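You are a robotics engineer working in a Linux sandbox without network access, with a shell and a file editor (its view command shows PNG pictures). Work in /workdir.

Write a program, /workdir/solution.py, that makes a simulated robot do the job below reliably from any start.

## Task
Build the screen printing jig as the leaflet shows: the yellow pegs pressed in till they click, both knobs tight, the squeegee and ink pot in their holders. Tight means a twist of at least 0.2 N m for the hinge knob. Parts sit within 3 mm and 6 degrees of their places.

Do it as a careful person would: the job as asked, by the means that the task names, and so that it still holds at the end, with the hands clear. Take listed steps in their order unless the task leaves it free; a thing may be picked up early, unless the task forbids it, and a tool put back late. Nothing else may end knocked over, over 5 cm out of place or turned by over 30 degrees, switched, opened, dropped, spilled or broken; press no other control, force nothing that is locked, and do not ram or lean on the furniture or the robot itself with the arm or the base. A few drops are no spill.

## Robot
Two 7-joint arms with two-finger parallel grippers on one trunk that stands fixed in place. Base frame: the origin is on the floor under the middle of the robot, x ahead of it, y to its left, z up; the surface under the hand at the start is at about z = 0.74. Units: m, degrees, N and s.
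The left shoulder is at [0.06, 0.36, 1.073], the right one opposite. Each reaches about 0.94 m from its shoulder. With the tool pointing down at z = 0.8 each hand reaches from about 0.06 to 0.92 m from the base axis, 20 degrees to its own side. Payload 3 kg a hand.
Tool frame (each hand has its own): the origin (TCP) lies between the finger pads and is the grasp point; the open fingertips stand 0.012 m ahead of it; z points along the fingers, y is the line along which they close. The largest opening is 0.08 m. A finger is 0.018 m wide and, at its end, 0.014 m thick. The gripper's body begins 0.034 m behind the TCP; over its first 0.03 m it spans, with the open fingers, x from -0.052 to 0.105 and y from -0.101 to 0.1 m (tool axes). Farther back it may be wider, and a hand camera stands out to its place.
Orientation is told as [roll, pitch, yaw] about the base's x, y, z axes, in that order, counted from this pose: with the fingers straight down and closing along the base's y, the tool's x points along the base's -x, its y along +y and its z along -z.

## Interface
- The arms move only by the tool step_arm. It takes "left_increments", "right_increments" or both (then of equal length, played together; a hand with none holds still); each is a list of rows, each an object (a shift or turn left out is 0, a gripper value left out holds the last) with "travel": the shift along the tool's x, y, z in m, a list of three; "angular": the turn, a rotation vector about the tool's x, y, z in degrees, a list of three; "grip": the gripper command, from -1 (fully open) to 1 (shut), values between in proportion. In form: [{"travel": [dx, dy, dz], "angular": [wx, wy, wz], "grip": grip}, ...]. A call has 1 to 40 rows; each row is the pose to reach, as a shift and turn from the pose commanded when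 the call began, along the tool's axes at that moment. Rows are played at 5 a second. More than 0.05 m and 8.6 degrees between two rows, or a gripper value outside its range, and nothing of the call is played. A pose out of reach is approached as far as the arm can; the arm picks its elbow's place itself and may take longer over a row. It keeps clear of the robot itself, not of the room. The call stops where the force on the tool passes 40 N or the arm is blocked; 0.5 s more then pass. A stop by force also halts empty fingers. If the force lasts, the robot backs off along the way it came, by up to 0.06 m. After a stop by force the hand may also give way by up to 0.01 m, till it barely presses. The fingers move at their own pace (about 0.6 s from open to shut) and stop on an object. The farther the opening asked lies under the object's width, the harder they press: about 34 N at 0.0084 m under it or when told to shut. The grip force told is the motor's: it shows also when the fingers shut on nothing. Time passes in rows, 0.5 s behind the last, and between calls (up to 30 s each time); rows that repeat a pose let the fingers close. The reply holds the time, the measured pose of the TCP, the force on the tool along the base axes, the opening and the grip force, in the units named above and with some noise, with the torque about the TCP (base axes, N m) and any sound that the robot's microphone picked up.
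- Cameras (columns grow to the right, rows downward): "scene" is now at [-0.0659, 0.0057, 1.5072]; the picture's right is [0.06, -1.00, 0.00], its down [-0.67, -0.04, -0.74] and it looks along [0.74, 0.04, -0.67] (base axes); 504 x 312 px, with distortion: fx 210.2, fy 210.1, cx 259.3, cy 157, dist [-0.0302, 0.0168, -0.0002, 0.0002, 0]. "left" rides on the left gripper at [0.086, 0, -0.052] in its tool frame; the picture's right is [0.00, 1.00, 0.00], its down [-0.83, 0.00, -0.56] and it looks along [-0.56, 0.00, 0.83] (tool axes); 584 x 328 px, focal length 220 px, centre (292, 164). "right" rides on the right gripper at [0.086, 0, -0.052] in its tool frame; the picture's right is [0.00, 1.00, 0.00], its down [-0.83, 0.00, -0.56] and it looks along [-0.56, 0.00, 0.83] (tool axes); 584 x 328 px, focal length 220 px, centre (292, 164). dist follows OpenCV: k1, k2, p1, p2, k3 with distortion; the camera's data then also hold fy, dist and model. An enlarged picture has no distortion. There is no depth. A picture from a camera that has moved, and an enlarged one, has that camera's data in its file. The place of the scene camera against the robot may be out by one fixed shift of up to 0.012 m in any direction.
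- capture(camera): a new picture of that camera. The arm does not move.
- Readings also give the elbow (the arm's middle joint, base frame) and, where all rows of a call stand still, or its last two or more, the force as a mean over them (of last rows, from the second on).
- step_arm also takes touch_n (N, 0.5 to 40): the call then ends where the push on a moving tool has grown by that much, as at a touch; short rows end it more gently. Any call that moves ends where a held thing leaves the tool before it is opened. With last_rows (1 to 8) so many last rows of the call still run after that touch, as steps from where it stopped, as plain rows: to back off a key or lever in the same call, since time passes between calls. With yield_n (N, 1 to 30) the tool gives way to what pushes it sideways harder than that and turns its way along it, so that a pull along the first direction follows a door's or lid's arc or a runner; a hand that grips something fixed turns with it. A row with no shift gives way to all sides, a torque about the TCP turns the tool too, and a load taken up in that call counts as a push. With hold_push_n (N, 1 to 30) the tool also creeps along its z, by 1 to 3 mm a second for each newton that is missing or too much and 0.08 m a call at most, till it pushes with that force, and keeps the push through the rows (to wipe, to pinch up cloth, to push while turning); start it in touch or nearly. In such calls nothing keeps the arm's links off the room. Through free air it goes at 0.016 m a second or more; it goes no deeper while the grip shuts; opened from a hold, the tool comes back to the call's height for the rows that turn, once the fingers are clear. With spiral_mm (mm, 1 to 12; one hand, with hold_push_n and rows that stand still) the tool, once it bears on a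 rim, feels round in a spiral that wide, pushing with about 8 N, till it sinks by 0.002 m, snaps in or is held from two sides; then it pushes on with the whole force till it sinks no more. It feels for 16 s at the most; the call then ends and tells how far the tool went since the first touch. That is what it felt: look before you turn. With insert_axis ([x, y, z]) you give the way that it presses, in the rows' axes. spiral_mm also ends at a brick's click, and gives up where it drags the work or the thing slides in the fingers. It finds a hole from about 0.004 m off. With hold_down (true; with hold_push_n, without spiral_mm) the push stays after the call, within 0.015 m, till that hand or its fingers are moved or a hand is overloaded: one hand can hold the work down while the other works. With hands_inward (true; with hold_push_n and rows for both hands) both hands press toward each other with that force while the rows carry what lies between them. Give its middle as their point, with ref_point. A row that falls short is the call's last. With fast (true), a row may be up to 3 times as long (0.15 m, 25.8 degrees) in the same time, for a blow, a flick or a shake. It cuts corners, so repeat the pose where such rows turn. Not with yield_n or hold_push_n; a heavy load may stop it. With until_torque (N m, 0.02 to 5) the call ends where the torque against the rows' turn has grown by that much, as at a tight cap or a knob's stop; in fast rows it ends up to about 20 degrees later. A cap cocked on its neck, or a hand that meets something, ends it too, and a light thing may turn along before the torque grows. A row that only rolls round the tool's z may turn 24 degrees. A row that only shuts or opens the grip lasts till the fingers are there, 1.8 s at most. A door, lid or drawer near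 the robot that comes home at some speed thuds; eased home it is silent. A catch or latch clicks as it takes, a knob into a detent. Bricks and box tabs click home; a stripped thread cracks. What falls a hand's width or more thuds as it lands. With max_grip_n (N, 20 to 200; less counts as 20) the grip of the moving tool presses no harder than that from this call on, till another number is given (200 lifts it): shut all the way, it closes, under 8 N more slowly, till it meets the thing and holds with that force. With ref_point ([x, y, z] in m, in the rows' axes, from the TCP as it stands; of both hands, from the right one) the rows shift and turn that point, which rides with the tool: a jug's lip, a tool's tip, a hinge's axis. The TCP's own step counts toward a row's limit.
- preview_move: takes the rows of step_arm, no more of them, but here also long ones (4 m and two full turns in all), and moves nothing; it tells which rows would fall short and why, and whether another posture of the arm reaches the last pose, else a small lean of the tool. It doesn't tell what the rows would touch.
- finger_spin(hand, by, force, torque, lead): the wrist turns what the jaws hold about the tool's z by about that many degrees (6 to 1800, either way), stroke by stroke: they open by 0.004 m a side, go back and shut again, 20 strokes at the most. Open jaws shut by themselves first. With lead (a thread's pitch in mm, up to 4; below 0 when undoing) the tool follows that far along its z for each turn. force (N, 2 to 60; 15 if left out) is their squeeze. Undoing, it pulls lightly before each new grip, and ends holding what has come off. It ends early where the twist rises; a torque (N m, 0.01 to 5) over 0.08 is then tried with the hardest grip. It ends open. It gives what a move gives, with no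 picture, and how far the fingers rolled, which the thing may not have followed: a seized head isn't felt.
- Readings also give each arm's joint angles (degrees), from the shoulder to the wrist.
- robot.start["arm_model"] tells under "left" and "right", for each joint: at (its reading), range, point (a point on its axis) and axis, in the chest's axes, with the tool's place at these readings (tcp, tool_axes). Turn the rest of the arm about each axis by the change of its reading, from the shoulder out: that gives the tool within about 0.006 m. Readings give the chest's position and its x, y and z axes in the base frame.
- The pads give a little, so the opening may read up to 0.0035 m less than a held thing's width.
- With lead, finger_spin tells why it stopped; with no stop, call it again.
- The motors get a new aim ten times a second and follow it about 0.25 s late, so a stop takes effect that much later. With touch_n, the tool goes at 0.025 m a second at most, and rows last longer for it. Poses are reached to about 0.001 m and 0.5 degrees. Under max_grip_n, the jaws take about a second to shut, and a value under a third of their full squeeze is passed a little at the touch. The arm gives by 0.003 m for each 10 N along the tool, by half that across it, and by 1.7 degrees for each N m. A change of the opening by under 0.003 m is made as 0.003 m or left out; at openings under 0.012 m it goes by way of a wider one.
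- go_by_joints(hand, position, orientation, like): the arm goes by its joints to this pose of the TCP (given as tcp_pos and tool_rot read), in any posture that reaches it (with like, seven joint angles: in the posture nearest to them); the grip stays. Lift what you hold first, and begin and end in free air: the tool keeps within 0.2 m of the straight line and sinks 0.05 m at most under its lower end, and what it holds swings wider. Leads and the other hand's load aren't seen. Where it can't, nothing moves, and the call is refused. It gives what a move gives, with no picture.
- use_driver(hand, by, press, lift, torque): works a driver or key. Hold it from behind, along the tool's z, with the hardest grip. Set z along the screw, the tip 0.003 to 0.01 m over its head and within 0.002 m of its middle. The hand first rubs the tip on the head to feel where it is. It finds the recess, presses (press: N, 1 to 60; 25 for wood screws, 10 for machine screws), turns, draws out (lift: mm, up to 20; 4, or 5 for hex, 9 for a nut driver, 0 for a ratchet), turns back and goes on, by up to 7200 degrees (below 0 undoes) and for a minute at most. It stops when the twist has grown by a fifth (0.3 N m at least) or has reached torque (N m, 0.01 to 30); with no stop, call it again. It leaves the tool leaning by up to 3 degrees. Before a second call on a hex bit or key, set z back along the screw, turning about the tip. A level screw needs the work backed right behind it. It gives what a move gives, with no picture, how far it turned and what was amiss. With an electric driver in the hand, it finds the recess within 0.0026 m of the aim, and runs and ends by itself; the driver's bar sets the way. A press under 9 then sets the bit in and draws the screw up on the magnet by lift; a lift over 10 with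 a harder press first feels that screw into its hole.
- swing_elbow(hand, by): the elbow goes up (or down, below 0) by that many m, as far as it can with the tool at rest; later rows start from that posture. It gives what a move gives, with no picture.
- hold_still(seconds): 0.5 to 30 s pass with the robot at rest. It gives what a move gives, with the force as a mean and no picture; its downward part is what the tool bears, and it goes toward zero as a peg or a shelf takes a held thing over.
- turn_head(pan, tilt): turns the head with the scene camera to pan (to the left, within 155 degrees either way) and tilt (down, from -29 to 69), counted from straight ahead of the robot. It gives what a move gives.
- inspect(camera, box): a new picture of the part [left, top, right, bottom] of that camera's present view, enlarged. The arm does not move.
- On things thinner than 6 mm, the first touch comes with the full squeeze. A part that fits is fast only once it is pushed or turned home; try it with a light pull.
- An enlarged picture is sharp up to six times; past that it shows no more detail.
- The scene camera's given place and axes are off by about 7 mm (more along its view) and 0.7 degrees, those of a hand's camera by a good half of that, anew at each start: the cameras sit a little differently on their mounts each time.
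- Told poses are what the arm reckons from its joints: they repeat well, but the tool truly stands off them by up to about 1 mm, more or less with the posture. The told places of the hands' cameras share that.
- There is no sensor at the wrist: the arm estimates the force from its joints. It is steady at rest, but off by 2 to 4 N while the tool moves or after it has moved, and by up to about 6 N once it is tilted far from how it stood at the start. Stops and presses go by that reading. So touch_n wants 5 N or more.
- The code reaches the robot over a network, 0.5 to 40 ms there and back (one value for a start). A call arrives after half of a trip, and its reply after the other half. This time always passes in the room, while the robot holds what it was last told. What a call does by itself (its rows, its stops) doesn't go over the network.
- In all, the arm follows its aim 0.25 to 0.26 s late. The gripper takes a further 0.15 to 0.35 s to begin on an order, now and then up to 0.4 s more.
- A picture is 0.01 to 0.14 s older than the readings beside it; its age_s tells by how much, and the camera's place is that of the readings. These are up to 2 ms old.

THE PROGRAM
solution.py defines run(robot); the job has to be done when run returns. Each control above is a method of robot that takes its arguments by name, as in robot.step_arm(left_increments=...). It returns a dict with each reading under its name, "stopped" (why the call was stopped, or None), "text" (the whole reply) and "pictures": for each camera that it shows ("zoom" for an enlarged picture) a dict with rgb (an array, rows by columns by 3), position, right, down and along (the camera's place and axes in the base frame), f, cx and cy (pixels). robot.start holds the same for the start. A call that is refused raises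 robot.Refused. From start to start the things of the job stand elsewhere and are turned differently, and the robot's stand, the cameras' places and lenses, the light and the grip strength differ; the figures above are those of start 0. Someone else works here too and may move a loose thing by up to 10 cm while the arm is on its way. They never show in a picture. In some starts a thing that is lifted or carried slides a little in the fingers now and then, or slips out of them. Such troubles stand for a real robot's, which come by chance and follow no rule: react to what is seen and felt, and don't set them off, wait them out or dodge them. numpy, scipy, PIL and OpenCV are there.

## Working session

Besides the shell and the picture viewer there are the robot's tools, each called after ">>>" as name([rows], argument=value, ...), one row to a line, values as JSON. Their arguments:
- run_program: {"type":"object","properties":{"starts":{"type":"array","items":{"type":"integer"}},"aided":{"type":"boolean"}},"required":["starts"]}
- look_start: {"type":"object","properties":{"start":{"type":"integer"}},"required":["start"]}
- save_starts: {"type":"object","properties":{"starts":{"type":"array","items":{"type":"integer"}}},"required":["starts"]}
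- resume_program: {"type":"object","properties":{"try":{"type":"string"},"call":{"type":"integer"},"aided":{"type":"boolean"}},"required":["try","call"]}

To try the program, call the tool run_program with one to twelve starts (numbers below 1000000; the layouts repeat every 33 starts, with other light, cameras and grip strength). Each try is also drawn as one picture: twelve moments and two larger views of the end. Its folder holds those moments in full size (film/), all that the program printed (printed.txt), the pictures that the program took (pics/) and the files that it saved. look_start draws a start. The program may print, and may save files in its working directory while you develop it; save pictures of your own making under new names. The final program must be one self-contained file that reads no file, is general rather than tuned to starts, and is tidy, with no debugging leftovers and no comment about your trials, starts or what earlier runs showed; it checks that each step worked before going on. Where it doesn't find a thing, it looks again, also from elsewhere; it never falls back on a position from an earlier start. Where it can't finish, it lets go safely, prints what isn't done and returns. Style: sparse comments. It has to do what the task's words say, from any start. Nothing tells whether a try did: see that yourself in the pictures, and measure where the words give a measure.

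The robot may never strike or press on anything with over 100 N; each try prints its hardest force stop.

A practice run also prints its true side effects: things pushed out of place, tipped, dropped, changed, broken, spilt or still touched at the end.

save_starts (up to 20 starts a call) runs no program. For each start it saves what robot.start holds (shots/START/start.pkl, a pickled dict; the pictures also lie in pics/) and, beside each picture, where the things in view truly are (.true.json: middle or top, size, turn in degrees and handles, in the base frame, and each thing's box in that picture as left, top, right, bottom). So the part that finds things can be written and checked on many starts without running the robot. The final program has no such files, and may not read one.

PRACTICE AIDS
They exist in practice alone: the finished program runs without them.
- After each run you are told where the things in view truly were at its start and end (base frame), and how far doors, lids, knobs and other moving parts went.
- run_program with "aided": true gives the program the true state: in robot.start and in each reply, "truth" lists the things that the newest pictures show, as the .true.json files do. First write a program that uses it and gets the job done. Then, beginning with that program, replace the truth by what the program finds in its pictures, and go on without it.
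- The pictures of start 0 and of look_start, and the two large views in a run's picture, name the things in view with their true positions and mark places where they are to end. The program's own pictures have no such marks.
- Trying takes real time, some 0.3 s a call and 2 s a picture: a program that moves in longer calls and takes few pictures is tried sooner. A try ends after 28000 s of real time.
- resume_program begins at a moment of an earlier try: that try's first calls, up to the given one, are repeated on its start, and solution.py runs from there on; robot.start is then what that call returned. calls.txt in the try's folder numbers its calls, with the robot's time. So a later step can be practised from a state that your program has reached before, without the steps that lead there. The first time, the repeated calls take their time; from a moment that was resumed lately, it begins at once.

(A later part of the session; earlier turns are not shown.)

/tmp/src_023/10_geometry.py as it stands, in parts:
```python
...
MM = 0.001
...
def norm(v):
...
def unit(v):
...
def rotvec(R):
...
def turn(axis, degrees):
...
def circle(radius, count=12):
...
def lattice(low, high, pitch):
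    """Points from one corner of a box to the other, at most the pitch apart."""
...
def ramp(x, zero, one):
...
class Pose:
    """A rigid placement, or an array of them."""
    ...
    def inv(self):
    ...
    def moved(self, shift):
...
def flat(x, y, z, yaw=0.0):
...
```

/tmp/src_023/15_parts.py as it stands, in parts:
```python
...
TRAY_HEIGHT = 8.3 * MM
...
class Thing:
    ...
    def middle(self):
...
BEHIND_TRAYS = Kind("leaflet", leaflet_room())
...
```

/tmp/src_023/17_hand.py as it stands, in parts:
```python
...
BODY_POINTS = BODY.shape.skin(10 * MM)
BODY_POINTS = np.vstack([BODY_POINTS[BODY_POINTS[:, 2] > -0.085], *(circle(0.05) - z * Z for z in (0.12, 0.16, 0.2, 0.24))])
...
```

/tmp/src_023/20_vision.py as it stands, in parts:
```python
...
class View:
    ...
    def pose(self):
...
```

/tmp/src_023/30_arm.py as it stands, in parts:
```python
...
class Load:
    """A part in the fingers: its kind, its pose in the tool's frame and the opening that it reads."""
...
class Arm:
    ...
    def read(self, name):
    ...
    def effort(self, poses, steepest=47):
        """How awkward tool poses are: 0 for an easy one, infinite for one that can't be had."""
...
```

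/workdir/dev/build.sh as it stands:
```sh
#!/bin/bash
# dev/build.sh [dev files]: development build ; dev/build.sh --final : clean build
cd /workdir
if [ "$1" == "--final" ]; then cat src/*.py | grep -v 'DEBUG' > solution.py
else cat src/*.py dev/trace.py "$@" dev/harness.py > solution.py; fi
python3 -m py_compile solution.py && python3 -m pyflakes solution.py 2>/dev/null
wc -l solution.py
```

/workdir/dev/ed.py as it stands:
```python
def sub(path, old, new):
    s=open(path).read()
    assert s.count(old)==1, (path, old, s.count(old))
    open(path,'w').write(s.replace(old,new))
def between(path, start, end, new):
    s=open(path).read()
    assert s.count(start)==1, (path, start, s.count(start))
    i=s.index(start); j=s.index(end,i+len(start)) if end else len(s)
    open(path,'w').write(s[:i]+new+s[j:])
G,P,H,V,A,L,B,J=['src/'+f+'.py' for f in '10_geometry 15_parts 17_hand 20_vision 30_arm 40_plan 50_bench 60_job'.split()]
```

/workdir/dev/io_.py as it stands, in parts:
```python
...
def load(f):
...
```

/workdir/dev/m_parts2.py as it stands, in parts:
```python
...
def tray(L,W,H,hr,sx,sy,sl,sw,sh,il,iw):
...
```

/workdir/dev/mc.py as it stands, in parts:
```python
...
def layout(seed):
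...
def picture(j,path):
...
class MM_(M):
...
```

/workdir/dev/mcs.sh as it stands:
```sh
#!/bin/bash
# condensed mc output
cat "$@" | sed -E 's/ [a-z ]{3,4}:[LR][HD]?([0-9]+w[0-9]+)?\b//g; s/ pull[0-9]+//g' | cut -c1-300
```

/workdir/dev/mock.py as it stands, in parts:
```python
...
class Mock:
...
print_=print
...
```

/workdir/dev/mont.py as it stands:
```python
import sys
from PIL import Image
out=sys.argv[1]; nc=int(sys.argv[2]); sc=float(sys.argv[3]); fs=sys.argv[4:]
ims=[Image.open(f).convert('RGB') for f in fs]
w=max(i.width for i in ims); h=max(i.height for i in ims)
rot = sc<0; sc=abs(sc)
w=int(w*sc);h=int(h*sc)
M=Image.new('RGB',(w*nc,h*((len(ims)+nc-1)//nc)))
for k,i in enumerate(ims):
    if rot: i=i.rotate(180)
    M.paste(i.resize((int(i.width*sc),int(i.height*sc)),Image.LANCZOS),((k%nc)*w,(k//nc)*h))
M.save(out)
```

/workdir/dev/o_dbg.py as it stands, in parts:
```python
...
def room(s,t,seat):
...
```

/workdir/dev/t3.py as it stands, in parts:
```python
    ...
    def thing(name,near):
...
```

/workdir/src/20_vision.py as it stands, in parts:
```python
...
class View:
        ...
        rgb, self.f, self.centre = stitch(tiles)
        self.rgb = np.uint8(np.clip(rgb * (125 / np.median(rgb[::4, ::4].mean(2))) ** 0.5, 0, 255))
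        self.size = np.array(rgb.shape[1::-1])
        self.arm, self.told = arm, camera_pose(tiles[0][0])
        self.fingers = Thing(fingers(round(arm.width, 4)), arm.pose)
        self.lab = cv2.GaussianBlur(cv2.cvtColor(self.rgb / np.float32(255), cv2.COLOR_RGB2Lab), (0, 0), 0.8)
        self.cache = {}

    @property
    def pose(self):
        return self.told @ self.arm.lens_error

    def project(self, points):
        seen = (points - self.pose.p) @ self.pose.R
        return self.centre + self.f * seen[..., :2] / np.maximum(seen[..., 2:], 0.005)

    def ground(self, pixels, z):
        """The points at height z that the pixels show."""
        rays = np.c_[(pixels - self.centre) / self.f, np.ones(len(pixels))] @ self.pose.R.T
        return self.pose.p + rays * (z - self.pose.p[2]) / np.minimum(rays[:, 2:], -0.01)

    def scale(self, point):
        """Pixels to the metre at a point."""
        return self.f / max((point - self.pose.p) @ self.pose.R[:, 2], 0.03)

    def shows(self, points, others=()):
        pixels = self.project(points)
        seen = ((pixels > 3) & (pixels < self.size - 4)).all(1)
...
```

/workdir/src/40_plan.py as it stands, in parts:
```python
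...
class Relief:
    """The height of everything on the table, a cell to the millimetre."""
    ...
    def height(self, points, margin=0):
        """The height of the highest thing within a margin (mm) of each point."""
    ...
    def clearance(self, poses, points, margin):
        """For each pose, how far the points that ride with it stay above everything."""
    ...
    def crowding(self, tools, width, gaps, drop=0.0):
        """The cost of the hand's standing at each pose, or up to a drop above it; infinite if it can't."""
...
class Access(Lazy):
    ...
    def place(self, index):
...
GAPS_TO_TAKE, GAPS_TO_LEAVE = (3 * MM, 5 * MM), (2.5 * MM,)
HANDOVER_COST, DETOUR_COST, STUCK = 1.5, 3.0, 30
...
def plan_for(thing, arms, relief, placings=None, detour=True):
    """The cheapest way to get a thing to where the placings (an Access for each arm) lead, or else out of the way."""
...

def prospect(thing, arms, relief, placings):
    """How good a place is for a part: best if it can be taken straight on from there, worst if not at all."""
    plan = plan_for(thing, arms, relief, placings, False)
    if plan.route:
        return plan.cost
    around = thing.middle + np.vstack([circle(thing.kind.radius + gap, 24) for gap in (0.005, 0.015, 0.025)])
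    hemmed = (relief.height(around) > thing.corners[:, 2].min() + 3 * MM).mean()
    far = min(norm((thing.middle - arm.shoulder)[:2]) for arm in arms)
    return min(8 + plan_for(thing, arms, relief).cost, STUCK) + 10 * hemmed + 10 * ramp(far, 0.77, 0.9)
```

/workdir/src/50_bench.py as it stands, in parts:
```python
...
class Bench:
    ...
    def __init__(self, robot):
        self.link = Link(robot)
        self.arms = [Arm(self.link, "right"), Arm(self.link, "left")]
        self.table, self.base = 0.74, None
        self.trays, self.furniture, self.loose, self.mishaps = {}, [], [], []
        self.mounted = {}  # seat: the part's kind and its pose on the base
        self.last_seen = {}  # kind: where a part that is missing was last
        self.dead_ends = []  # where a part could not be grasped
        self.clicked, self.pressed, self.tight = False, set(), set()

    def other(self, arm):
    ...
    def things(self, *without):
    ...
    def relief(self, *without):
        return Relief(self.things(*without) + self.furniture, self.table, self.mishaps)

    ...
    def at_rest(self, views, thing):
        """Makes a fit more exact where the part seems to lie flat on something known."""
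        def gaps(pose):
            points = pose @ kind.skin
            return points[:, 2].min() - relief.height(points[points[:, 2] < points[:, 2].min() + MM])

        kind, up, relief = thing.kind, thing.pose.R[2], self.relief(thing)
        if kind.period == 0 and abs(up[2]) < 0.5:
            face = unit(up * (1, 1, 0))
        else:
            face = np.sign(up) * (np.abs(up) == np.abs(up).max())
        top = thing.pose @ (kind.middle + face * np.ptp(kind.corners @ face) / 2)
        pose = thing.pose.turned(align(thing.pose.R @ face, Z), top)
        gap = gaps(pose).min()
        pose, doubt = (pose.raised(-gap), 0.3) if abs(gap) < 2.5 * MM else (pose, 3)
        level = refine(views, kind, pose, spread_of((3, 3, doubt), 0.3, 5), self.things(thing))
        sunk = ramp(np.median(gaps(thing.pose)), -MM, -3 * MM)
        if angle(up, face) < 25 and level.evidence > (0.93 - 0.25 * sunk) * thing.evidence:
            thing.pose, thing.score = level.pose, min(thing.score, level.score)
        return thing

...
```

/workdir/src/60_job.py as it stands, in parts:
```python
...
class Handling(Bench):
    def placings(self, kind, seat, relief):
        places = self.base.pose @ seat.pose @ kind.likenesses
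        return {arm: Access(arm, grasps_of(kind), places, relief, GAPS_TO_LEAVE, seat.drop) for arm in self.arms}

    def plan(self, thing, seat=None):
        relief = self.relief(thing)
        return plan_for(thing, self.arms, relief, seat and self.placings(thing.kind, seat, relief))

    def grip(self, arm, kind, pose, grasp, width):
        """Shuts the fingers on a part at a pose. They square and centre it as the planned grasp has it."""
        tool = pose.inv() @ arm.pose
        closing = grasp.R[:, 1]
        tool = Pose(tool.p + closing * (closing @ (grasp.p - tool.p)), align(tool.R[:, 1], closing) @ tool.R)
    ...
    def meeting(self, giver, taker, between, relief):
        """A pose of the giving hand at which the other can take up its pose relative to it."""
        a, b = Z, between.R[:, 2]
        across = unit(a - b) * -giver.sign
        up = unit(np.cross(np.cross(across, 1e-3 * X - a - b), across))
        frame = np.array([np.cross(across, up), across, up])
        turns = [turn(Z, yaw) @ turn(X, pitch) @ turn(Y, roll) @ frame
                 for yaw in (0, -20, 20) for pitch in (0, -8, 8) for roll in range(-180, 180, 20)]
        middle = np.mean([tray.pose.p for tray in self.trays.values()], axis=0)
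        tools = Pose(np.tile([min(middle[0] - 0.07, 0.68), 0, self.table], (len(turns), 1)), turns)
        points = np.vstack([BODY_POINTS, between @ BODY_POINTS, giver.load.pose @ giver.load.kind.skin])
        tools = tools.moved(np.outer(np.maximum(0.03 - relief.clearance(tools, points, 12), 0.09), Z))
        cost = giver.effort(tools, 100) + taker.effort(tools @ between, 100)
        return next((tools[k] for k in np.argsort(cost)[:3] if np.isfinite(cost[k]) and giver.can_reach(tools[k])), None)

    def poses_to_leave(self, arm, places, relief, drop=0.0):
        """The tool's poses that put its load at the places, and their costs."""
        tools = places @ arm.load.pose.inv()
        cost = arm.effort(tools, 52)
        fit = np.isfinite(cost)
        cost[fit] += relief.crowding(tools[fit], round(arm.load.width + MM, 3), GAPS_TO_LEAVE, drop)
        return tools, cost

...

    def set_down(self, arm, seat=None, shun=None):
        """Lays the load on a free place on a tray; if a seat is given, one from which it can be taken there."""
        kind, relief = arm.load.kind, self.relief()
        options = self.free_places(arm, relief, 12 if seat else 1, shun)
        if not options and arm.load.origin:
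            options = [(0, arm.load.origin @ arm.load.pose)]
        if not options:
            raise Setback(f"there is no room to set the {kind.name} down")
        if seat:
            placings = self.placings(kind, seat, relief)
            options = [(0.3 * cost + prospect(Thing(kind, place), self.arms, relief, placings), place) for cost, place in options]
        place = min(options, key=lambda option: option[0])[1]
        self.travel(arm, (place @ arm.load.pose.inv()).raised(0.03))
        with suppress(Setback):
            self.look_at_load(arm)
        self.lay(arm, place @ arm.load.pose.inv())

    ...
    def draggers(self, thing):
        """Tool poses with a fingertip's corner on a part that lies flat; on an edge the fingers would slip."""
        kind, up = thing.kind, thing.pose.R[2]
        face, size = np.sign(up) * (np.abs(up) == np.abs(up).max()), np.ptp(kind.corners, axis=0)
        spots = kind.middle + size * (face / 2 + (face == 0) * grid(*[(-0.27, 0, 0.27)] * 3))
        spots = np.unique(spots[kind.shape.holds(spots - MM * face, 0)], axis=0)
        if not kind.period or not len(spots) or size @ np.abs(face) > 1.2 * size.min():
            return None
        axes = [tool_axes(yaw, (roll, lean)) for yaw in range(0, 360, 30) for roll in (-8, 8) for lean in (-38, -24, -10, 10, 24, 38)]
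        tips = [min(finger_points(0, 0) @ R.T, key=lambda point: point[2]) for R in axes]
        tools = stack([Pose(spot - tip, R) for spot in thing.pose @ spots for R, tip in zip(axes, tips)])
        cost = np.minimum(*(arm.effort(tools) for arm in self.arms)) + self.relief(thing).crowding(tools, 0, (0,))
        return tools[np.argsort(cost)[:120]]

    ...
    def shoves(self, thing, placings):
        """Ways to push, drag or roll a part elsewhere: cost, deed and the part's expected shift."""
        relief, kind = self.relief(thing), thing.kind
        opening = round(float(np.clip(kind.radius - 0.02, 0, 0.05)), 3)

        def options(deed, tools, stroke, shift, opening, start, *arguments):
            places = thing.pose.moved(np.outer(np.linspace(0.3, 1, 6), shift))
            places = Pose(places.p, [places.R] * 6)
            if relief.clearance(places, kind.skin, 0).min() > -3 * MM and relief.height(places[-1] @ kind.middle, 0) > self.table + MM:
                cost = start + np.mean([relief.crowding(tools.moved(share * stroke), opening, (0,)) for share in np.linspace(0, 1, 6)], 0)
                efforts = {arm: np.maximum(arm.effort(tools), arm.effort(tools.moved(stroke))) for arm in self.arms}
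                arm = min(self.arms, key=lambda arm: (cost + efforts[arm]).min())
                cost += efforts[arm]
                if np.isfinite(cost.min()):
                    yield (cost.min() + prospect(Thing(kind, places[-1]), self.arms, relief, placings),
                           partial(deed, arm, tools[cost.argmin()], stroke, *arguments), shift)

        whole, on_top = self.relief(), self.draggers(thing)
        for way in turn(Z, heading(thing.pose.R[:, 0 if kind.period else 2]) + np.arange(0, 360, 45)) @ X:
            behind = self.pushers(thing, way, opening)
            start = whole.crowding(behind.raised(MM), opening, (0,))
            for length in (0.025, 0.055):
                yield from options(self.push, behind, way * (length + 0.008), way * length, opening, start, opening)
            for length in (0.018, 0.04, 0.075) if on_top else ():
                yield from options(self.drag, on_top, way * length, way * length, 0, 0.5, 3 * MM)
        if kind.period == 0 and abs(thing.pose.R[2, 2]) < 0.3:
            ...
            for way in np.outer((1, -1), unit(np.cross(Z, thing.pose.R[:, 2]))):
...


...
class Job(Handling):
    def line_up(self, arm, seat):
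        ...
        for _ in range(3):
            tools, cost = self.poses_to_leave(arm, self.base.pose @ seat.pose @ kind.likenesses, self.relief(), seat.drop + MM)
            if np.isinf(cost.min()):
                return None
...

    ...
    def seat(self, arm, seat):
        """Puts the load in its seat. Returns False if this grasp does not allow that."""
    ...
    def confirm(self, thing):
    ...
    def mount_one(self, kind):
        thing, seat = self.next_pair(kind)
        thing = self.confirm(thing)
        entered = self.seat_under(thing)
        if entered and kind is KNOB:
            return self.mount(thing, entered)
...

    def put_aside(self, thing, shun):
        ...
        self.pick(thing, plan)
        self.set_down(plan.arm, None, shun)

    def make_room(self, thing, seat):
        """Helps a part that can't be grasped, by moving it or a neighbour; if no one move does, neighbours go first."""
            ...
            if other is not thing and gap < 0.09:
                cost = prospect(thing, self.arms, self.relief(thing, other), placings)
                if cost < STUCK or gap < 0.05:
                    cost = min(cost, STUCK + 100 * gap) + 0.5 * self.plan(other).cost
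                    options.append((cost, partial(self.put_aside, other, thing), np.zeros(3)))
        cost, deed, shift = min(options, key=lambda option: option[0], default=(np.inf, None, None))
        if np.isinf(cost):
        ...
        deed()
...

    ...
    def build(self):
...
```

```bash
cd /workdir && pkill -f dev/mc.py; dev/mcs.sh /tmp/mc_a.txt /tmp/mc_b.txt | grep -E "FAILED|hits|touch" | cut -c1-200; cat > /tmp/e3.py <<'E'
exec(open('dev/ed.py').read())
sub(J,'''        relief = self.relief(thing)
        return plan_for(thing, self.arms, relief, seat and self.placings(thing.kind, seat, relief))
''','''        relief = self.relief(thing)
        placings = seat and self.placings(thing.kind, seat, relief)
        plan = plan_for(thing, self.arms, relief, placings)
        if plan.route == "set down" and not self.free_places(plan.arm, Load(thing.kind, plan.grasp.inv(), plan.width), relief, 1):
            return plan_for(thing, self.arms, relief, placings, False)
        return plan
''')
between(J,"    def poses_to_leave(","    def set_down(",'''    def poses_to_leave(self, arm, load, places, relief, drop):
        """The tool's poses that put a load at the places, and their costs."""
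        tools = places @ load.pose.inv()
        cost = arm.effort(tools, 52)
        fit = np.isfinite(cost)
        cost[fit] += relief.crowding(tools[fit], round(load.width + MM, 3), GAPS_TO_LEAVE, drop)
        return tools, cost

    def free_places(self, arm, load, relief, count, shun=None):
        """Some different places on the trays where a hand can lay a load, with their costs."""
        kind, level = load.kind, self.table + TRAY_HEIGHT
        spots = np.vstack([tray.pose @ lattice((-0.135, -0.12, 0), (0.11, 0.12, 0), 0.02) for tray in self.trays.values()])
        turns = [turn(Z, yaw) @ lie @ turn(Z, spin) for yaw in range(0, 360, 18) for lie in kind.lies
                 for spin in (0, 90, 180, 270) if spin % (kind.period or 90) == 0 and (spin == 0 or abs(lie[2, 2]) < 0.5)]
        turns = [R for R in turns if (R @ load.pose.R[2])[2] < -0.6]
        spots = spots[relief.height(spots, 12) < level + MM]
        if not len(turns) * len(spots):
            return []
        offsets = np.array([-R @ kind.middle - ((kind.corners - kind.middle) @ R[2]).min() * Z for R in turns])
        places = Pose((spots[:, None] + offsets).reshape(-1, 3), np.tile(turns, (len(spots), 1, 1)))
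        places = places[np.isfinite(arm.effort(places @ load.pose.inv(), 52))]
        places = places[relief.clearance(places, kind.skin, 6) > -MM]
        places = places[relief.height(places @ kind.corners[::3]).min(1) > level - MM]
        tools = places @ load.pose.inv()
        cost = (arm.effort(tools, 52) + 4 * norm(tools.p - arm.aim.p) + 6 * np.abs(places.p[:, 1])
                + sum(relief.clearance(places, kind.skin, margin) < -MM for margin in (14, 24)))
        if shun:
            cost += 20 * ramp(norm(places @ kind.middle[None] - shun.middle)[:, 0], kind.radius + 0.12, 0)
        options = []
        for drop in (1.5 * MM, 9 * MM):  # the fingertips may stand out below a part that lay propped up
            for k in np.argsort(cost):
                if len(options) < count and not any(
                        norm(places.p[k] - place.p) < 0.12 and norm(rotvec(places.R[k].T @ place.R)) < 50 for _, place in options):
                    if np.isfinite(self.poses_to_leave(arm, load, places[k:k + 1], relief, drop)[1][0]):
                        options.append((cost[k], places[k]))
            if options:
                break
        return options

''')
sub(J,"self.free_places(arm, relief, 12 if seat else 1, shun)","self.free_places(arm, arm.load, relief, 12 if seat else 1, shun)")
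sub(J,'''            tools, cost = self.poses_to_leave(arm, self.base.pose @ seat.pose @ kind.likenesses, self.relief(), seat.drop + MM)
''','''            places = self.base.pose @ seat.pose @ kind.likenesses
            tools, cost = self.poses_to_leave(arm, arm.load, places, self.relief(), seat.drop + MM)
''')
sub(J,"+ 0.5 * self.plan(other).cost\n","+ 0.5 * self.plan(other).cost + 3 * self.laid_aside.count(other.kind)\n")
sub(J,"        self.set_down(plan.arm, None, shun)\n","        self.set_down(plan.arm, None, shun)\n        self.laid_aside.append(thing.kind)\n")
sub(B,"        self.dead_ends = []  # where a part could not be grasped\n","        self.dead_ends, self.laid_aside = [], []  # where parts could not be grasped; the kinds that were in their way\n")
# one definition of the resting face
sub(P,'''    @property
    def corners(self):
        return self.pose @ self.kind.corners
''','''    @property
    def corners(self):
        return self.pose @ self.kind.corners

    @property
    def face(self):
        """The direction in its own frame that is up if it lies flat."""
        up = self.pose.R[2]
        if self.kind.period == 0 and abs(up[2]) < 0.5:
            return unit(up * (1, 1, 0))
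        return np.sign(up) * (np.abs(up) == np.abs(up).max())
''')
sub(B,'''        kind, up, relief = thing.kind, thing.pose.R[2], self.relief(thing)
        if kind.period == 0 and abs(up[2]) < 0.5:
            face = unit(up * (1, 1, 0))
        else:
            face = np.sign(up) * (np.abs(up) == np.abs(up).max())
''','''        kind, up, face, relief = thing.kind, thing.pose.R[2], thing.face, self.relief(thing)
''')
sub(J,'''        kind, up = thing.kind, thing.pose.R[2]
        face, size = np.sign(up) * (np.abs(up) == np.abs(up).max()), np.ptp(kind.corners, axis=0)
''','''        kind, face, size = thing.kind, thing.face, np.ptp(thing.kind.corners, axis=0)
''')
E
python3 /tmp/e3.py; (python3 dev/mc.py 24,66 > /tmp/mc_a.txt 2>&1 & python3 dev/mc.py 68,70 > /tmp/mc_b.txt 2>&1; wait); dev/mcs.sh /tmp/mc_a.txt /tmp/mc_b.txt
```

```text
36 cpu83  peg:ROOM(aside knob)(push) ['l hand hits ink pot@travel_beside<hand_over<deliver<work_on']
66 cpu59  bump:ROOM(aside shim) bump:ROOM(aside shim) bump:ROOM(aside shim) bump:ROOM(aside shim) bump:ROOM(aside shim) bump:ROOM(aside shim) bump:ROOM(aside shim) bump:ROOM(aside shim) bump:ROOM(asid
68 cpu45  FAILED the platen does not get into its seat 
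74 cpu88  shim:ROOM(aside scre)(push) ['r hand hits peg@draw_base_near']
24 cpu68  peg:ROOM(aside plat)(push) 
66 cpu48  bump:ROOM(aside shim) plat:ROOM(aside sque) plat:ROOM(aside bloc) plat:ROOM(aside sque) plat:ROOM(drag)(push) 
68 cpu47 (push) 
70 cpu23  peg:ROOM(aside keep) plat:ROOM(aside sque) plat:ROOM !the platen can't be grasped plat:ROOM ! plat:ROOM ! FAILED the platen can't be grasped [ 918.19  -426.574  755.3  ] d0.861 up[0. 0. 1.] 
```

```bash
cd /workdir && cat > /tmp/e4.py <<'E'
exec(open('dev/ed.py').read())
sub(B,"return Relief(self.things(*without) + self.furniture, self.table, self.mishaps)","return Relief([thing for thing in self.things() + self.furniture if thing not in without], self.table, self.mishaps)")
sub(J,'''        relief, kind = self.relief(thing), thing.kind
        opening = round''','''        relief, kind = self.relief(thing), thing.kind
        solid = self.relief(thing, *(room for room in self.furniture if room.kind is BEHIND_TRAYS))
        opening = round''')
sub(J,"if relief.clearance(places, kind.skin, 0).min() > -3 * MM and relief.height(places[-1] @ kind.middle, 0) > self.table + MM:","if solid.clearance(places, kind.skin, 0).min() > -3 * MM and solid.height(places[-1] @ kind.middle) > self.table + MM:")
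E
python3 /tmp/e4.py; (python3 dev/mc.py 70,36 > /tmp/mc_a.txt 2>&1 & python3 dev/mc.py 74, > /tmp/mc_b.txt 2>&1; wait); dev/mcs.sh /tmp/mc_a.txt /tmp/mc_b.txt
nohup python3 dev/mc.py 100 139 > /tmp/mc_a.txt 2>&1 &
nohup python3 dev/mc.py 140 179 > /tmp/mc_b.txt 2>&1 &
sleep 400
```

```text
70 cpu39  peg:ROOM(aside keep) plat:ROOM(drag) shim:ROOM(push)(push) 
36 cpu65  peg:ROOM(aside knob)(push) ['l hand hits ink pot@travel_beside<hand_over<deliver<work_on']
74 cpu57  shim:ROOM(aside scre)(push) ['r hand hits peg@draw_base_near']
```

```bash
cd /workdir && sleep 570; dev/mcs.sh /tmp/mc_a.txt /tmp/mc_b.txt | grep -v -E "^[0-9]+ cpu[0-9]+ \(push\) $"; cat /tmp/mc_[ab].txt | wc -l
```

```text
100 cpu76  plat:ROOM(drag)(push) 
101 cpu46  peg:ROOM(aside bloc)(push) 
102 cpu40  peg:ROOM(aside sque)(push) 
103 cpu41  plat:ROOM(aside bloc) plat:ROOM(drag) keep:ROOM(drag)(push) 
105 cpu46  bump:ROOM(roll)(push) 
106 cpu39  peg:ROOM(roll)(push) 
108 cpu51  plat:ROOM(drag)(push) 
109 cpu54  peg:ROOM(roll)(push) 
111 cpu25  plat:ROOM(drag)(push) 
114 cpu43  plat:ROOM(aside sque) plat:ROOM(drag)(push) 
116 cpu67  plat:ROOM(drag)(push) 
117 cpu52  peg:ROOM(aside sque) shim:ROOM(drag)(push) 
118 cpu40  peg:ROOM(roll) sque:ROOM(drag) sque:ROOM(drag)(push) 
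119 cpu45  peg:ROOM(aside bloc) sque:ROOM(drag) sque:ROOM(drag) sque:ROOM(drag) sque:ROOM(drag) sque:ROOM(drag) sque:ROOM(drag) sque:ROOM(drag) sque:ROOM(drag)(push) 
140 cpu41  plat:ROOM(drag)(push) 
141 cpu39  peg:ROOM(roll)(push) 
142 cpu26  keep:ROOM(drag)(push) 
143 cpu44  peg:ROOM(aside bump) peg:ROOM(aside keep)(push) 
146 cpu26  plat:ROOM(drag)(push) 
147 cpu47  shim:ROOM(aside knob)(push) 
148 cpu51  peg:ROOM(aside plat) peg:ROOM(aside bloc) peg:ROOM(roll) shim:ROOM(drag)(push) 
150 cpu55  keep:ROOM(aside knob)(push) 
151 cpu47  peg:ROOM(aside sque)(push) 
153 cpu48  peg:ROOM(aside sque) peg:ROOM(push) plat:ROOM(drag)(push) 
154 cpu57  peg:ROOM(aside plat) peg:ROOM(aside bump)(push) 
155 cpu41  plat:ROOM(aside sque) plat:ROOM(drag)(push) 
157 cpu81  peg:ROOM(aside plat) peg:ROOM(aside plat) peg:ROOM(aside plat) peg:ROOM(aside plat) peg:ROOM(aside shim)(push) 
158 cpu54  plat:ROOM(aside sque) plat:ROOM(drag) plat:ROOM(drag) shim:ROOM(aside ink )(push) 
159 cpu57  peg:ROOM(roll)(push) 
42
```

```bash
cd /workdir && grep -a -E "> (roll|make_room|put_aside)" runs/0{1[5-9],2}*/ev.txt | cut -c1-150 | tail -30; cat > /tmp/e5.py <<'E'
exec(open('dev/ed.py').read())
sub(J,"        points = np.vstack([BODY_POINTS, between @ BODY_POINTS, giver.load.pose @ giver.load.kind.skin])\n",
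"        swept = np.vstack([BODY_POINTS, BODY_POINTS - 0.09 * Z])\n        points = np.vstack([swept, between @ swept, giver.load.pose @ giver.load.kind.skin])\n")
E
python3 /tmp/e5.py; sleep 500;  dev/mcs.sh /tmp/mc_a.txt /tmp/mc_b.txt | grep -E "FAILED|\["; cat /tmp/mc_[ab].txt | wc -l
```

```text
runs/016_start1/ev.txt:322 t528 > make_room  platen[859.9 -403.0 755.5] y99.6 t0.3 s0.83 e[-0.1 0.0 0.5] seat[-22 0 0]
runs/016_start12/ev.txt:184 t336 > make_room  peg[751.1 -213.7 755.7] y-44.3 t90.1 s0.78 e[1.1 0.3 0.7] seat[-88 0 -9]
runs/016_start12/ev.txt:184 t336  > put_aside  squeegee[813.3 -184.3 776.3] y89.9 t0.5 s0.73 e[1.3 0.7 -0.7] peg[751.1 -213.7 755.7] y-44.3 t90.1 s0.7
runs/016_start5/ev.txt:182 t351 > make_room  peg[696.5 -237.4 755.6] y-109.4 t89.9 s0.86 e[-0.5 -0.4 0.6] seat[-88 0 -9]
runs/016_start5/ev.txt:182 t351  > roll  R [702.2 -242.3 774.6] yaw71 tilt0 [-26 9 -0]
runs/017_start8/ev.txt:177 t329 > make_room  peg[800.8 -289.8 755.7] y-104.8 t90.0 s0.81 e[-0.2 0.2 0.7] seat[-88 0 -9]
runs/017_start8/ev.txt:177 t329  > roll  R [793.3 -290.7 774.7] yaw75 tilt0 [27 -7 0]
runs/018_start14/ev.txt:158 t281 > make_room  peg[696.3 -333.6 756.1] y-67.4 t90.0 s0.86 seat[-88 0 -9]
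runs/018_start14/ev.txt:158 t281  > roll  R [703.8 -333.5 775.1] yaw113 tilt0 [-26 -11 0]
runs/018_start41/ev.txt:181 t337 > make_room  peg[800.6 -290.8 755.3] y-105.2 t89.8 s0.89 seat[-88 0 -9]
runs/018_start41/ev.txt:181 t337  > roll  R [793.1 -291.7 774.3] yaw75 tilt0 [27 -7 0]
runs/019_start38/ev.txt:196 t358 > make_room  peg[696.8 -236.1 755.5] y-109.5 t89.9 s0.87 seat[-88 0 -9]
runs/019_start38/ev.txt:196 t358  > roll  R [702.5 -241.0 774.5] yaw71 tilt0 [-26 9 -0]
runs/019_start47/ev.txt:160 t292 > make_room  peg[696.6 -332.2 756.3] y-67.3 t90.0 s0.84 seat[-88 0 -9]
runs/019_start47/ev.txt:160 t292  > roll  R [704.1 -332.1 775.3] yaw113 tilt0 [-26 -11 0]
runs/019_start49/ev.txt:253 t455 > make_room  peg[865.4 -470.1 755.4] y-34.1 t90.0 s0.78 seat[-88 0 -9]
runs/019_start49/ev.txt:253 t455  > put_aside  platen[867.9 -432.8 754.8] y158.8 t1.3 s0.88 peg[865.4 -470.1 755.4] y-34.1 t90.0 s0.78
runs/020_start34/ev.txt:272 t488 > make_room  platen[859.9 -402.7 755.5] y99.6 t0.2 s0.91 seat[-22 0 0]
runs/022_start45/ev.txt:182 t331 > make_room  peg[750.3 -215.3 755.3] y-44.1 t90.1 s0.77 seat[-88 0 -9]
runs/022_start45/ev.txt:182 t331  > put_aside  squeegee[812.5 -186.1 777.8] y89.9 t0.8 s0.81 peg[750.3 -215.3 755.3] y-44.1 t90.1 s0.77
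runs/022_start52/ev.txt:290 t494 > make_room  platen[877.2 -465.8 756.0] y129.4 t0.2 s0.87 seat[-22 0 0]
runs/022_start52/ev.txt:290 t494  > put_aside  squeegee[857.8 -312.8 777.4] y116.7 t0.3 s0.88 platen[877.2 -465.8 756.0] y129.4 t0.2 s0.87
runs/022_start67/ev.txt:252 t458 > make_room  platen[859.7 -403.0 756.1] y99.6 t0.1 s0.80 seat[-22 0 0]
165 cpu21  peg:ROOM !the peg can't be grasped peg:ROOM ! peg:ROOM ! FAILED the peg can't be grasped [ 869.214 -110.455  755.3  ] d0.847 up[0. 1. 0.] 
169 cpu58  plat:ROOM(aside bloc) plat:ROOM(drag) plat:ROOM(aside shim) plat:ROOM(drag) plat:ROOM(drag) plat:ROOM(drag) plat:ROOM(drag) plat:ROOM(drag) plat:ROOM(drag) plat:ROOM(drag) plat:ROOM(drag) plat:ROOM(drag) FAILED the platen does not get into its seat [ 922.626 -333.999  755.3  ] d0.863 up[0
63
```

```bash
cd /workdir && python3 dev/mont.py /tmp/m.jpg 1 0.8 /tmp/mc_165.png /tmp/mc_169.png
```

```text
(no output)
```

View /tmp/m.jpg

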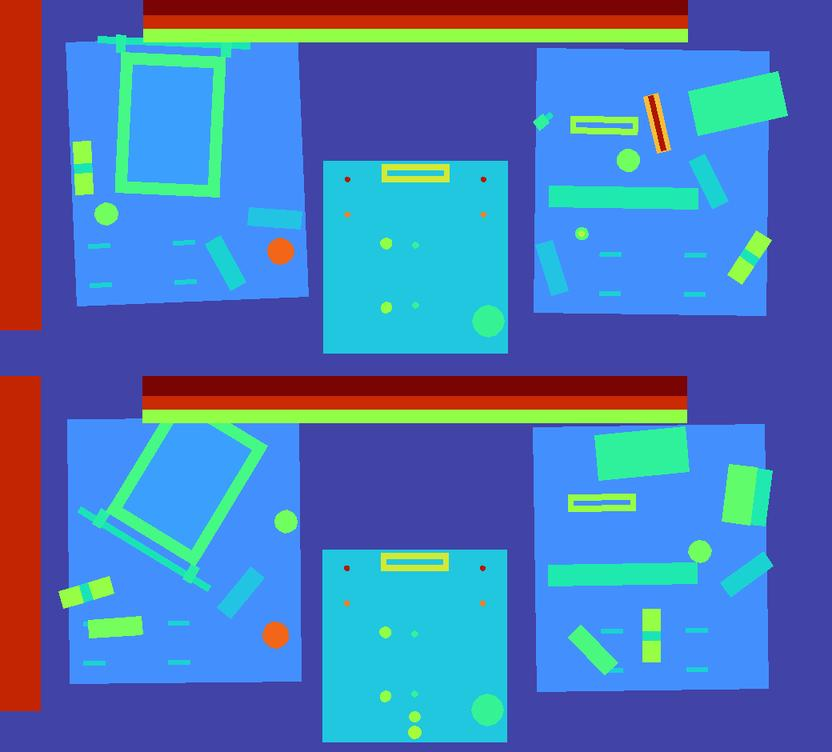

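```bash
cd /workdir && cat > /tmp/e6.py <<'E'
exec(open('dev/ed.py').read())
between(J,"                cost = prospect(thing, self.arms, self.relief(thing, other), placings)\n","        cost, deed, shift = min(options",
'''                cost = prospect(thing, self.arms, self.relief(thing, other), placings)
                cost = (cost if cost < STUCK else STUCK + 100 * gap) + 3 * self.laid_aside.count(other.kind)
                cost += min(0.5 * self.plan(other).cost, 12 if seat else np.inf)
                options.append((cost, partial(self.put_aside, other, thing), np.zeros(3)))
''')
sub(J,"        self.set_down(plan.arm, None, shun)\n        self.laid_aside.append(thing.kind)\n","        self.set_down(plan.arm, None, shun)\n")
sub(J,'''        thing = self.confirm(thing)
        plan = self.plan(thing)
''','''        self.laid_aside.append(thing.kind)
        thing = self.confirm(thing)
        plan = self.plan(thing)
''')
E
python3 /tmp/e6.py; sed -n '/def put_aside/,/def knob_stretch/p' src/60_job.py; sleep 200; dev/mcs.sh /tmp/mc_a.txt /tmp/mc_b.txt | grep -E "FAILED|\[" | cut -c1-200; cat /tmp/mc_[ab].txt | wc -l; pgrep -f dev/mc.py
```

```text
    def put_aside(self, thing, shun):
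        """Takes a part out of another thing's way."""
        self.laid_aside.append(thing.kind)
        thing = self.confirm(thing)
        plan = self.plan(thing)
        if not plan.route:
            return self.make_room(thing, None)
        self.pick(thing, plan)
        self.set_down(plan.arm, None, shun)

    def make_room(self, thing, seat):
        """Helps a part that can't be grasped, by moving it or a neighbour; if no one move does, neighbours go first."""
        placings = seat and self.placings(thing.kind, seat, self.relief(thing))
        self.dead_ends.append(thing.middle)
        options = [(cost + 4 * (cost > STUCK) * (norm(self.dead_ends - thing.middle - shift) < 0.015).sum(), deed, shift)
                   for cost, deed, shift in self.shoves(thing, placings)]
        for other in self.loose:
            gap = norm((other.pose @ other.kind.skin)[::4, None, :2] - (thing.pose @ thing.kind.skin)[::4, :2]).min()
            if other is not thing and gap < 0.09:
                cost = prospect(thing, self.arms, self.relief(thing, other), placings)
                cost = (cost if cost < STUCK else STUCK + 100 * gap) + 3 * self.laid_aside.count(other.kind)
                cost += min(0.5 * self.plan(other).cost, 12 if seat else np.inf)
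                options.append((cost, partial(self.put_aside, other, thing), np.zeros(3)))
        cost, deed, shift = min(options, key=lambda option: option[0], default=(np.inf, None, None))
        if np.isinf(cost):
            raise Setback(f"the {thing.kind.name} can't be grasped")
        deed()
        thing.pose = thing.pose.moved(shift)

    def knob_stretch(self, base):
165 cpu21  peg:ROOM !the peg can't be grasped peg:ROOM ! peg:ROOM ! FAILED the peg can't be grasped [ 869.214 -110.455  755.3  ] d0.847 up[0. 1. 0.] 
169 cpu58  plat:ROOM(aside bloc) plat:ROOM(drag) plat:ROOM(aside shim) plat:ROOM(drag) plat:ROOM(drag) plat:ROOM(drag) plat:ROOM(drag) plat:ROOM(drag) plat:ROOM(drag) plat:ROOM(drag) plat:ROOM(drag) p
73
12021
12022
```

```bash
cd /workdir && sleep 300; dev/mcs.sh /tmp/mc_a.txt /tmp/mc_b.txt | grep -E "FAILED|\[" | cut -c1-200; cat /tmp/mc_[ab].txt | wc -l; pkill -f dev/mc.py; (python3 dev/mc.py 169,119 > /tmp/mc_a.txt 2>&1 & python3 dev/mock.py 0 1 5 12 > /tmp/mc_b.txt 2>&1; wait); dev/mcs.sh /tmp/mc_a.txt /tmp/mc_b.txt; dev/build.sh; cp -r src /tmp/src_029
```

```text
165 cpu21  peg:ROOM !the peg can't be grasped peg:ROOM ! peg:ROOM ! FAILED the peg can't be grasped [ 869.214 -110.455  755.3  ] d0.847 up[0. 1. 0.] 
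169 cpu58  plat:ROOM(aside bloc) plat:ROOM(drag) plat:ROOM(aside shim) plat:ROOM(drag) plat:ROOM(drag) plat:ROOM(drag) plat:ROOM(drag) plat:ROOM(drag) plat:ROOM(drag) plat:ROOM(drag) plat:ROOM(drag) p
175 cpu94  plat:ROOM(aside keep) plat:ROOM(drag) FAILED the shim does not get into its seat [ 821.192 -528.019  755.3  ] d0.780 up[0. 0. 1.] 
80
169 cpu55  plat:ROOM(aside bloc) plat:ROOM(aside shim) plat:ROOM(aside knob) plat:ROOM(drag) plat:ROOM(drag) plat:ROOM(drag) plat:ROOM(drag) plat:ROOM(drag) plat:ROOM(drag) plat:ROOM(drag) plat:ROOM(drag) plat:ROOM(drag) FAILED the platen does not get into its seat [ 918.893 -294.173  755.3  ] d0.86
119 cpu42  peg:ROOM(aside bloc) sque:ROOM(drag) sque:ROOM(drag) sque:ROOM(drag) sque:ROOM(drag) sque:ROOM(drag) sque:ROOM(drag) sque:ROOM(drag) sque:ROOM(drag)(push) 
0 1028s/304/cpu46/181MB (push) ['r load hits tray@pick<work_on', 'l load hits leaflet@pick<work_on']
1 1060s/312/cpu36/196MB  plat:ROOM(drag)(push) ['r load hits tray@pick<work_on']
5 1079s/324/cpu61/212MB  peg:ROOM(roll)(push) ['r load hits tray@pick<work_on']
12 1084s/318/cpu37/216MB  peg:ROOM(roll)(push) ['r load hits tray@pick<work_on']
2549 solution.py
```

```bash
cd /workdir && cat > /tmp/d.py <<'E'
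import sys; A=sys.argv[1:]; sys.argv=['x']; __name__='m2'; exec(open('dev/mc.py').read())
class D(MM_):
    def make_room(s,t,seat):
        if t.kind.name==A[1]:
            s.k+=1
            if s.k==1: picture(s,f'/tmp/d_{A[0]}.png')
            print_(t.middle*1000,end=' ')
        super().make_room(t,seat)
r=Mock(); j=D(r); r.job=j; j.c,j.found=layout(int(A[0])); j.roomed=None; j.k=0
try: j.build()
except Setback: picture(j,f'/tmp/d_{A[0]}.png')
print_(j.line[-420:])
E
(python3 /tmp/d.py 119 squeegee > /tmp/a.txt & python3 /tmp/d.py 175 shim > /tmp/b.txt; wait); cat /tmp/a.txt /tmp/b.txt;  python3 dev/mont.py /tmp/m.jpg 1 0.8 /tmp/d_119.png /tmp/d_175.png
```

```text
[ 923.748 -302.414  757.3  ] [ 906.621 -229.396  757.3  ] [ 902.511 -211.871  757.3  ] [ 911.645 -250.815  757.3  ] [ 915.755 -268.339  757.3  ] [ 919.866 -285.863  757.3  ] [ 929.    -324.806  757.3  ] [ 889.479 -388.549  757.3  ]  pull84 peg:R peg:RH4w7 peg:ROOM(aside bloc) bloc:RD4w22 peg:RH4w7 bump:RH4w7 pull16 plat:R shim:L shim:R bloc:L bloc:R scre:L keep:L keep:R knob:L knob:R ink :L sque:ROOM(drag) sque:ROOM(drag) sque:ROOM(drag) sque:ROOM(drag) sque:ROOM(drag) sque:ROOM(drag) sque:ROOM(drag) sque:ROOM(drag) sque:RH5w72(push)
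 pull84 peg:RH4w7 peg:RD7w14 peg:LH4w7 peg:RD7w14 peg:RH4w7 bump:RH5w7 pull16 plat:ROOM(aside keep) keep:RD6w22 plat:ROOM(drag) plat:R shim:LD6w66 shim:R shim:LD5w66 shim:LD5w66 shim:LD5w66 shim:LD5w66 shim:LD5w66 shim:LD5w66 shim:LD5w66 shim:LD5w66 shim:LD5w66 shim:LD5w66 shim:LD5w66 shim:LD5w66 shim:LD5w66 shim:LD5w66 shim:LD5w66 shim:LD5w66
```

View /tmp/m.jpg

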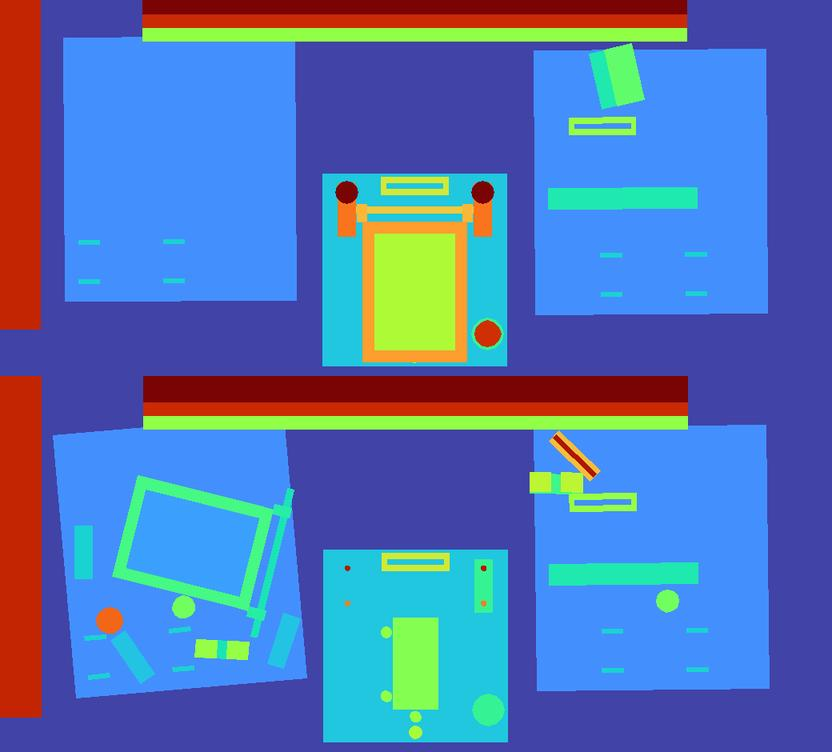

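```bash
cd /workdir && cat > /tmp/e7.py <<'E'
exec(open('dev/ed.py').read())
between(L,"def prospect(",None,'''def slid(thing, shift):
    """Poses along a thing's way as it slides by a shift."""
    return Pose(thing.pose.p + np.outer(np.linspace(0.2, 1, 8), shift), [thing.pose.R] * 8)


def prospect(thing, arms, relief, placings):
    """How good a place is for a part: best if it can be taken straight on from there, worst if not at all."""
    plan = plan_for(thing, arms, relief, placings, False)
    if plan.route:
        return plan.cost
    around = thing.middle + np.vstack([circle(thing.kind.radius + gap, 24) for gap in (0.005, 0.015, 0.025)])
    hemmed = (relief.height(around) > thing.corners[:, 2].min() + 3 * MM).mean()
    inward = min(((arm.shoulder - thing.middle) * (1, 1, 0) for arm in arms), key=norm)
    barred = (np.minimum.accumulate(relief.clearance(slid(thing, 0.08 * unit(inward)), thing.kind.skin, 0)) < -3 * MM).mean()
    return min(8 + plan_for(thing, arms, relief).cost, STUCK) + 10 * hemmed + 10 * (1 + barred) * ramp(norm(inward), 0.77, 0.9)
''')
sub(J,'''            places = thing.pose.moved(np.outer(np.linspace(0.3, 1, 6), shift))
            places = Pose(places.p, [places.R] * 6)
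''','''            places = slid(thing, shift)
''')
sub(J,"(0.018, 0.04, 0.075) if on_top","(0.018, 0.04, 0.07, 0.11) if on_top")
sub(J,'''        if not plan.route:
            return self.make_room(thing, seat)
''','''        self.detours = self.detours + 1 if plan.route == "set down" else 0
        if not plan.route or self.detours > 2:
            self.detours = 0
            return self.make_room(thing, seat)
''')
sub(B,"        self.clicked, self.pressed, self.tight = False, set(), set()\n","        self.detours = 0  # times in a row that a part had to be set down\n        self.clicked, self.pressed, self.tight = False, set(), set()\n")
E
python3 /tmp/e7.py; (python3 dev/mc.py 169,119,4 > /tmp/mc_a.txt 2>&1 & python3 dev/mc.py 175,9,31,158 > /tmp/mc_b.txt 2>&1; wait); dev/mcs.sh /tmp/mc_a.txt /tmp/mc_b.txt; dev/build.sh; rm -rf /tmp/src_029; cp -r src /tmp/src_029
```

```text
169 cpu64  plat:ROOM(aside bloc) plat:ROOM(aside shim) plat:ROOM(aside knob) plat:ROOM(aside sque) sque:ROOM(drag) plat:ROOM(aside sque) plat:ROOM(aside sque) plat:ROOM(aside sque) plat:ROOM(drag) plat:ROOM(aside shim) plat:ROOM(drag) plat:ROOM(drag) plat:ROOM(drag) FAILED the platen does not get in
119 cpu36  peg:ROOM(aside bloc) sque:ROOM(drag) sque:ROOM(drag)(push) 
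4 cpu83  peg:ROOM(roll) shim:ROOM(drag) shim:ROOM(drag) shim:ROOM(aside scre) shim:ROOM(drag)(push) 
175 cpu83  plat:ROOM(aside keep) plat:ROOM(drag) shim:ROOM(aside ink ) bloc:ROOM(aside sque)(push) 
9 cpu54  plat:ROOM(aside sque) plat:ROOM(aside shim) plat:ROOM(drag) plat:ROOM(aside knob) plat:ROOM(drag)(push) 
31 cpu64  sque:ROOM(drag) sque:ROOM(drag)(push) 
158 cpu49  plat:ROOM(aside sque) plat:ROOM(drag) plat:ROOM(drag) shim:ROOM(aside ink )(push) 
2557 solution.py
```

```bash
cd /workdir && ls && wc -l src/*.py solution.py && cat dev/build.sh && ls runs | tail -12
```

```text
__pycache__
dev
pics
runs
shots
solution.py
src
start0
   271 src/10_geometry.py
   194 src/15_parts.py
    38 src/17_hand.py
   408 src/20_vision.py
   245 src/30_arm.py
   256 src/40_plan.py
   304 src/50_bench.py
   673 src/60_job.py
  2557 solution.py
  4946 total
#!/bin/bash
# dev/build.sh [dev files]: development build ; dev/build.sh --final : clean build
cd /workdir
if [ "$1" == "--final" ]; then cat src/*.py | grep -v 'DEBUG' > solution.py
else cat src/*.py dev/trace.py "$@" dev/harness.py > solution.py; fi
python3 -m py_compile solution.py && python3 -m pyflakes solution.py 2>/dev/null
wc -l solution.py
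023_start20
023_start21
023_start22
023_start23
023_start24
023_start25
023_start26
024_start23
025_start23
026_start23
027_start23
028_start23
```

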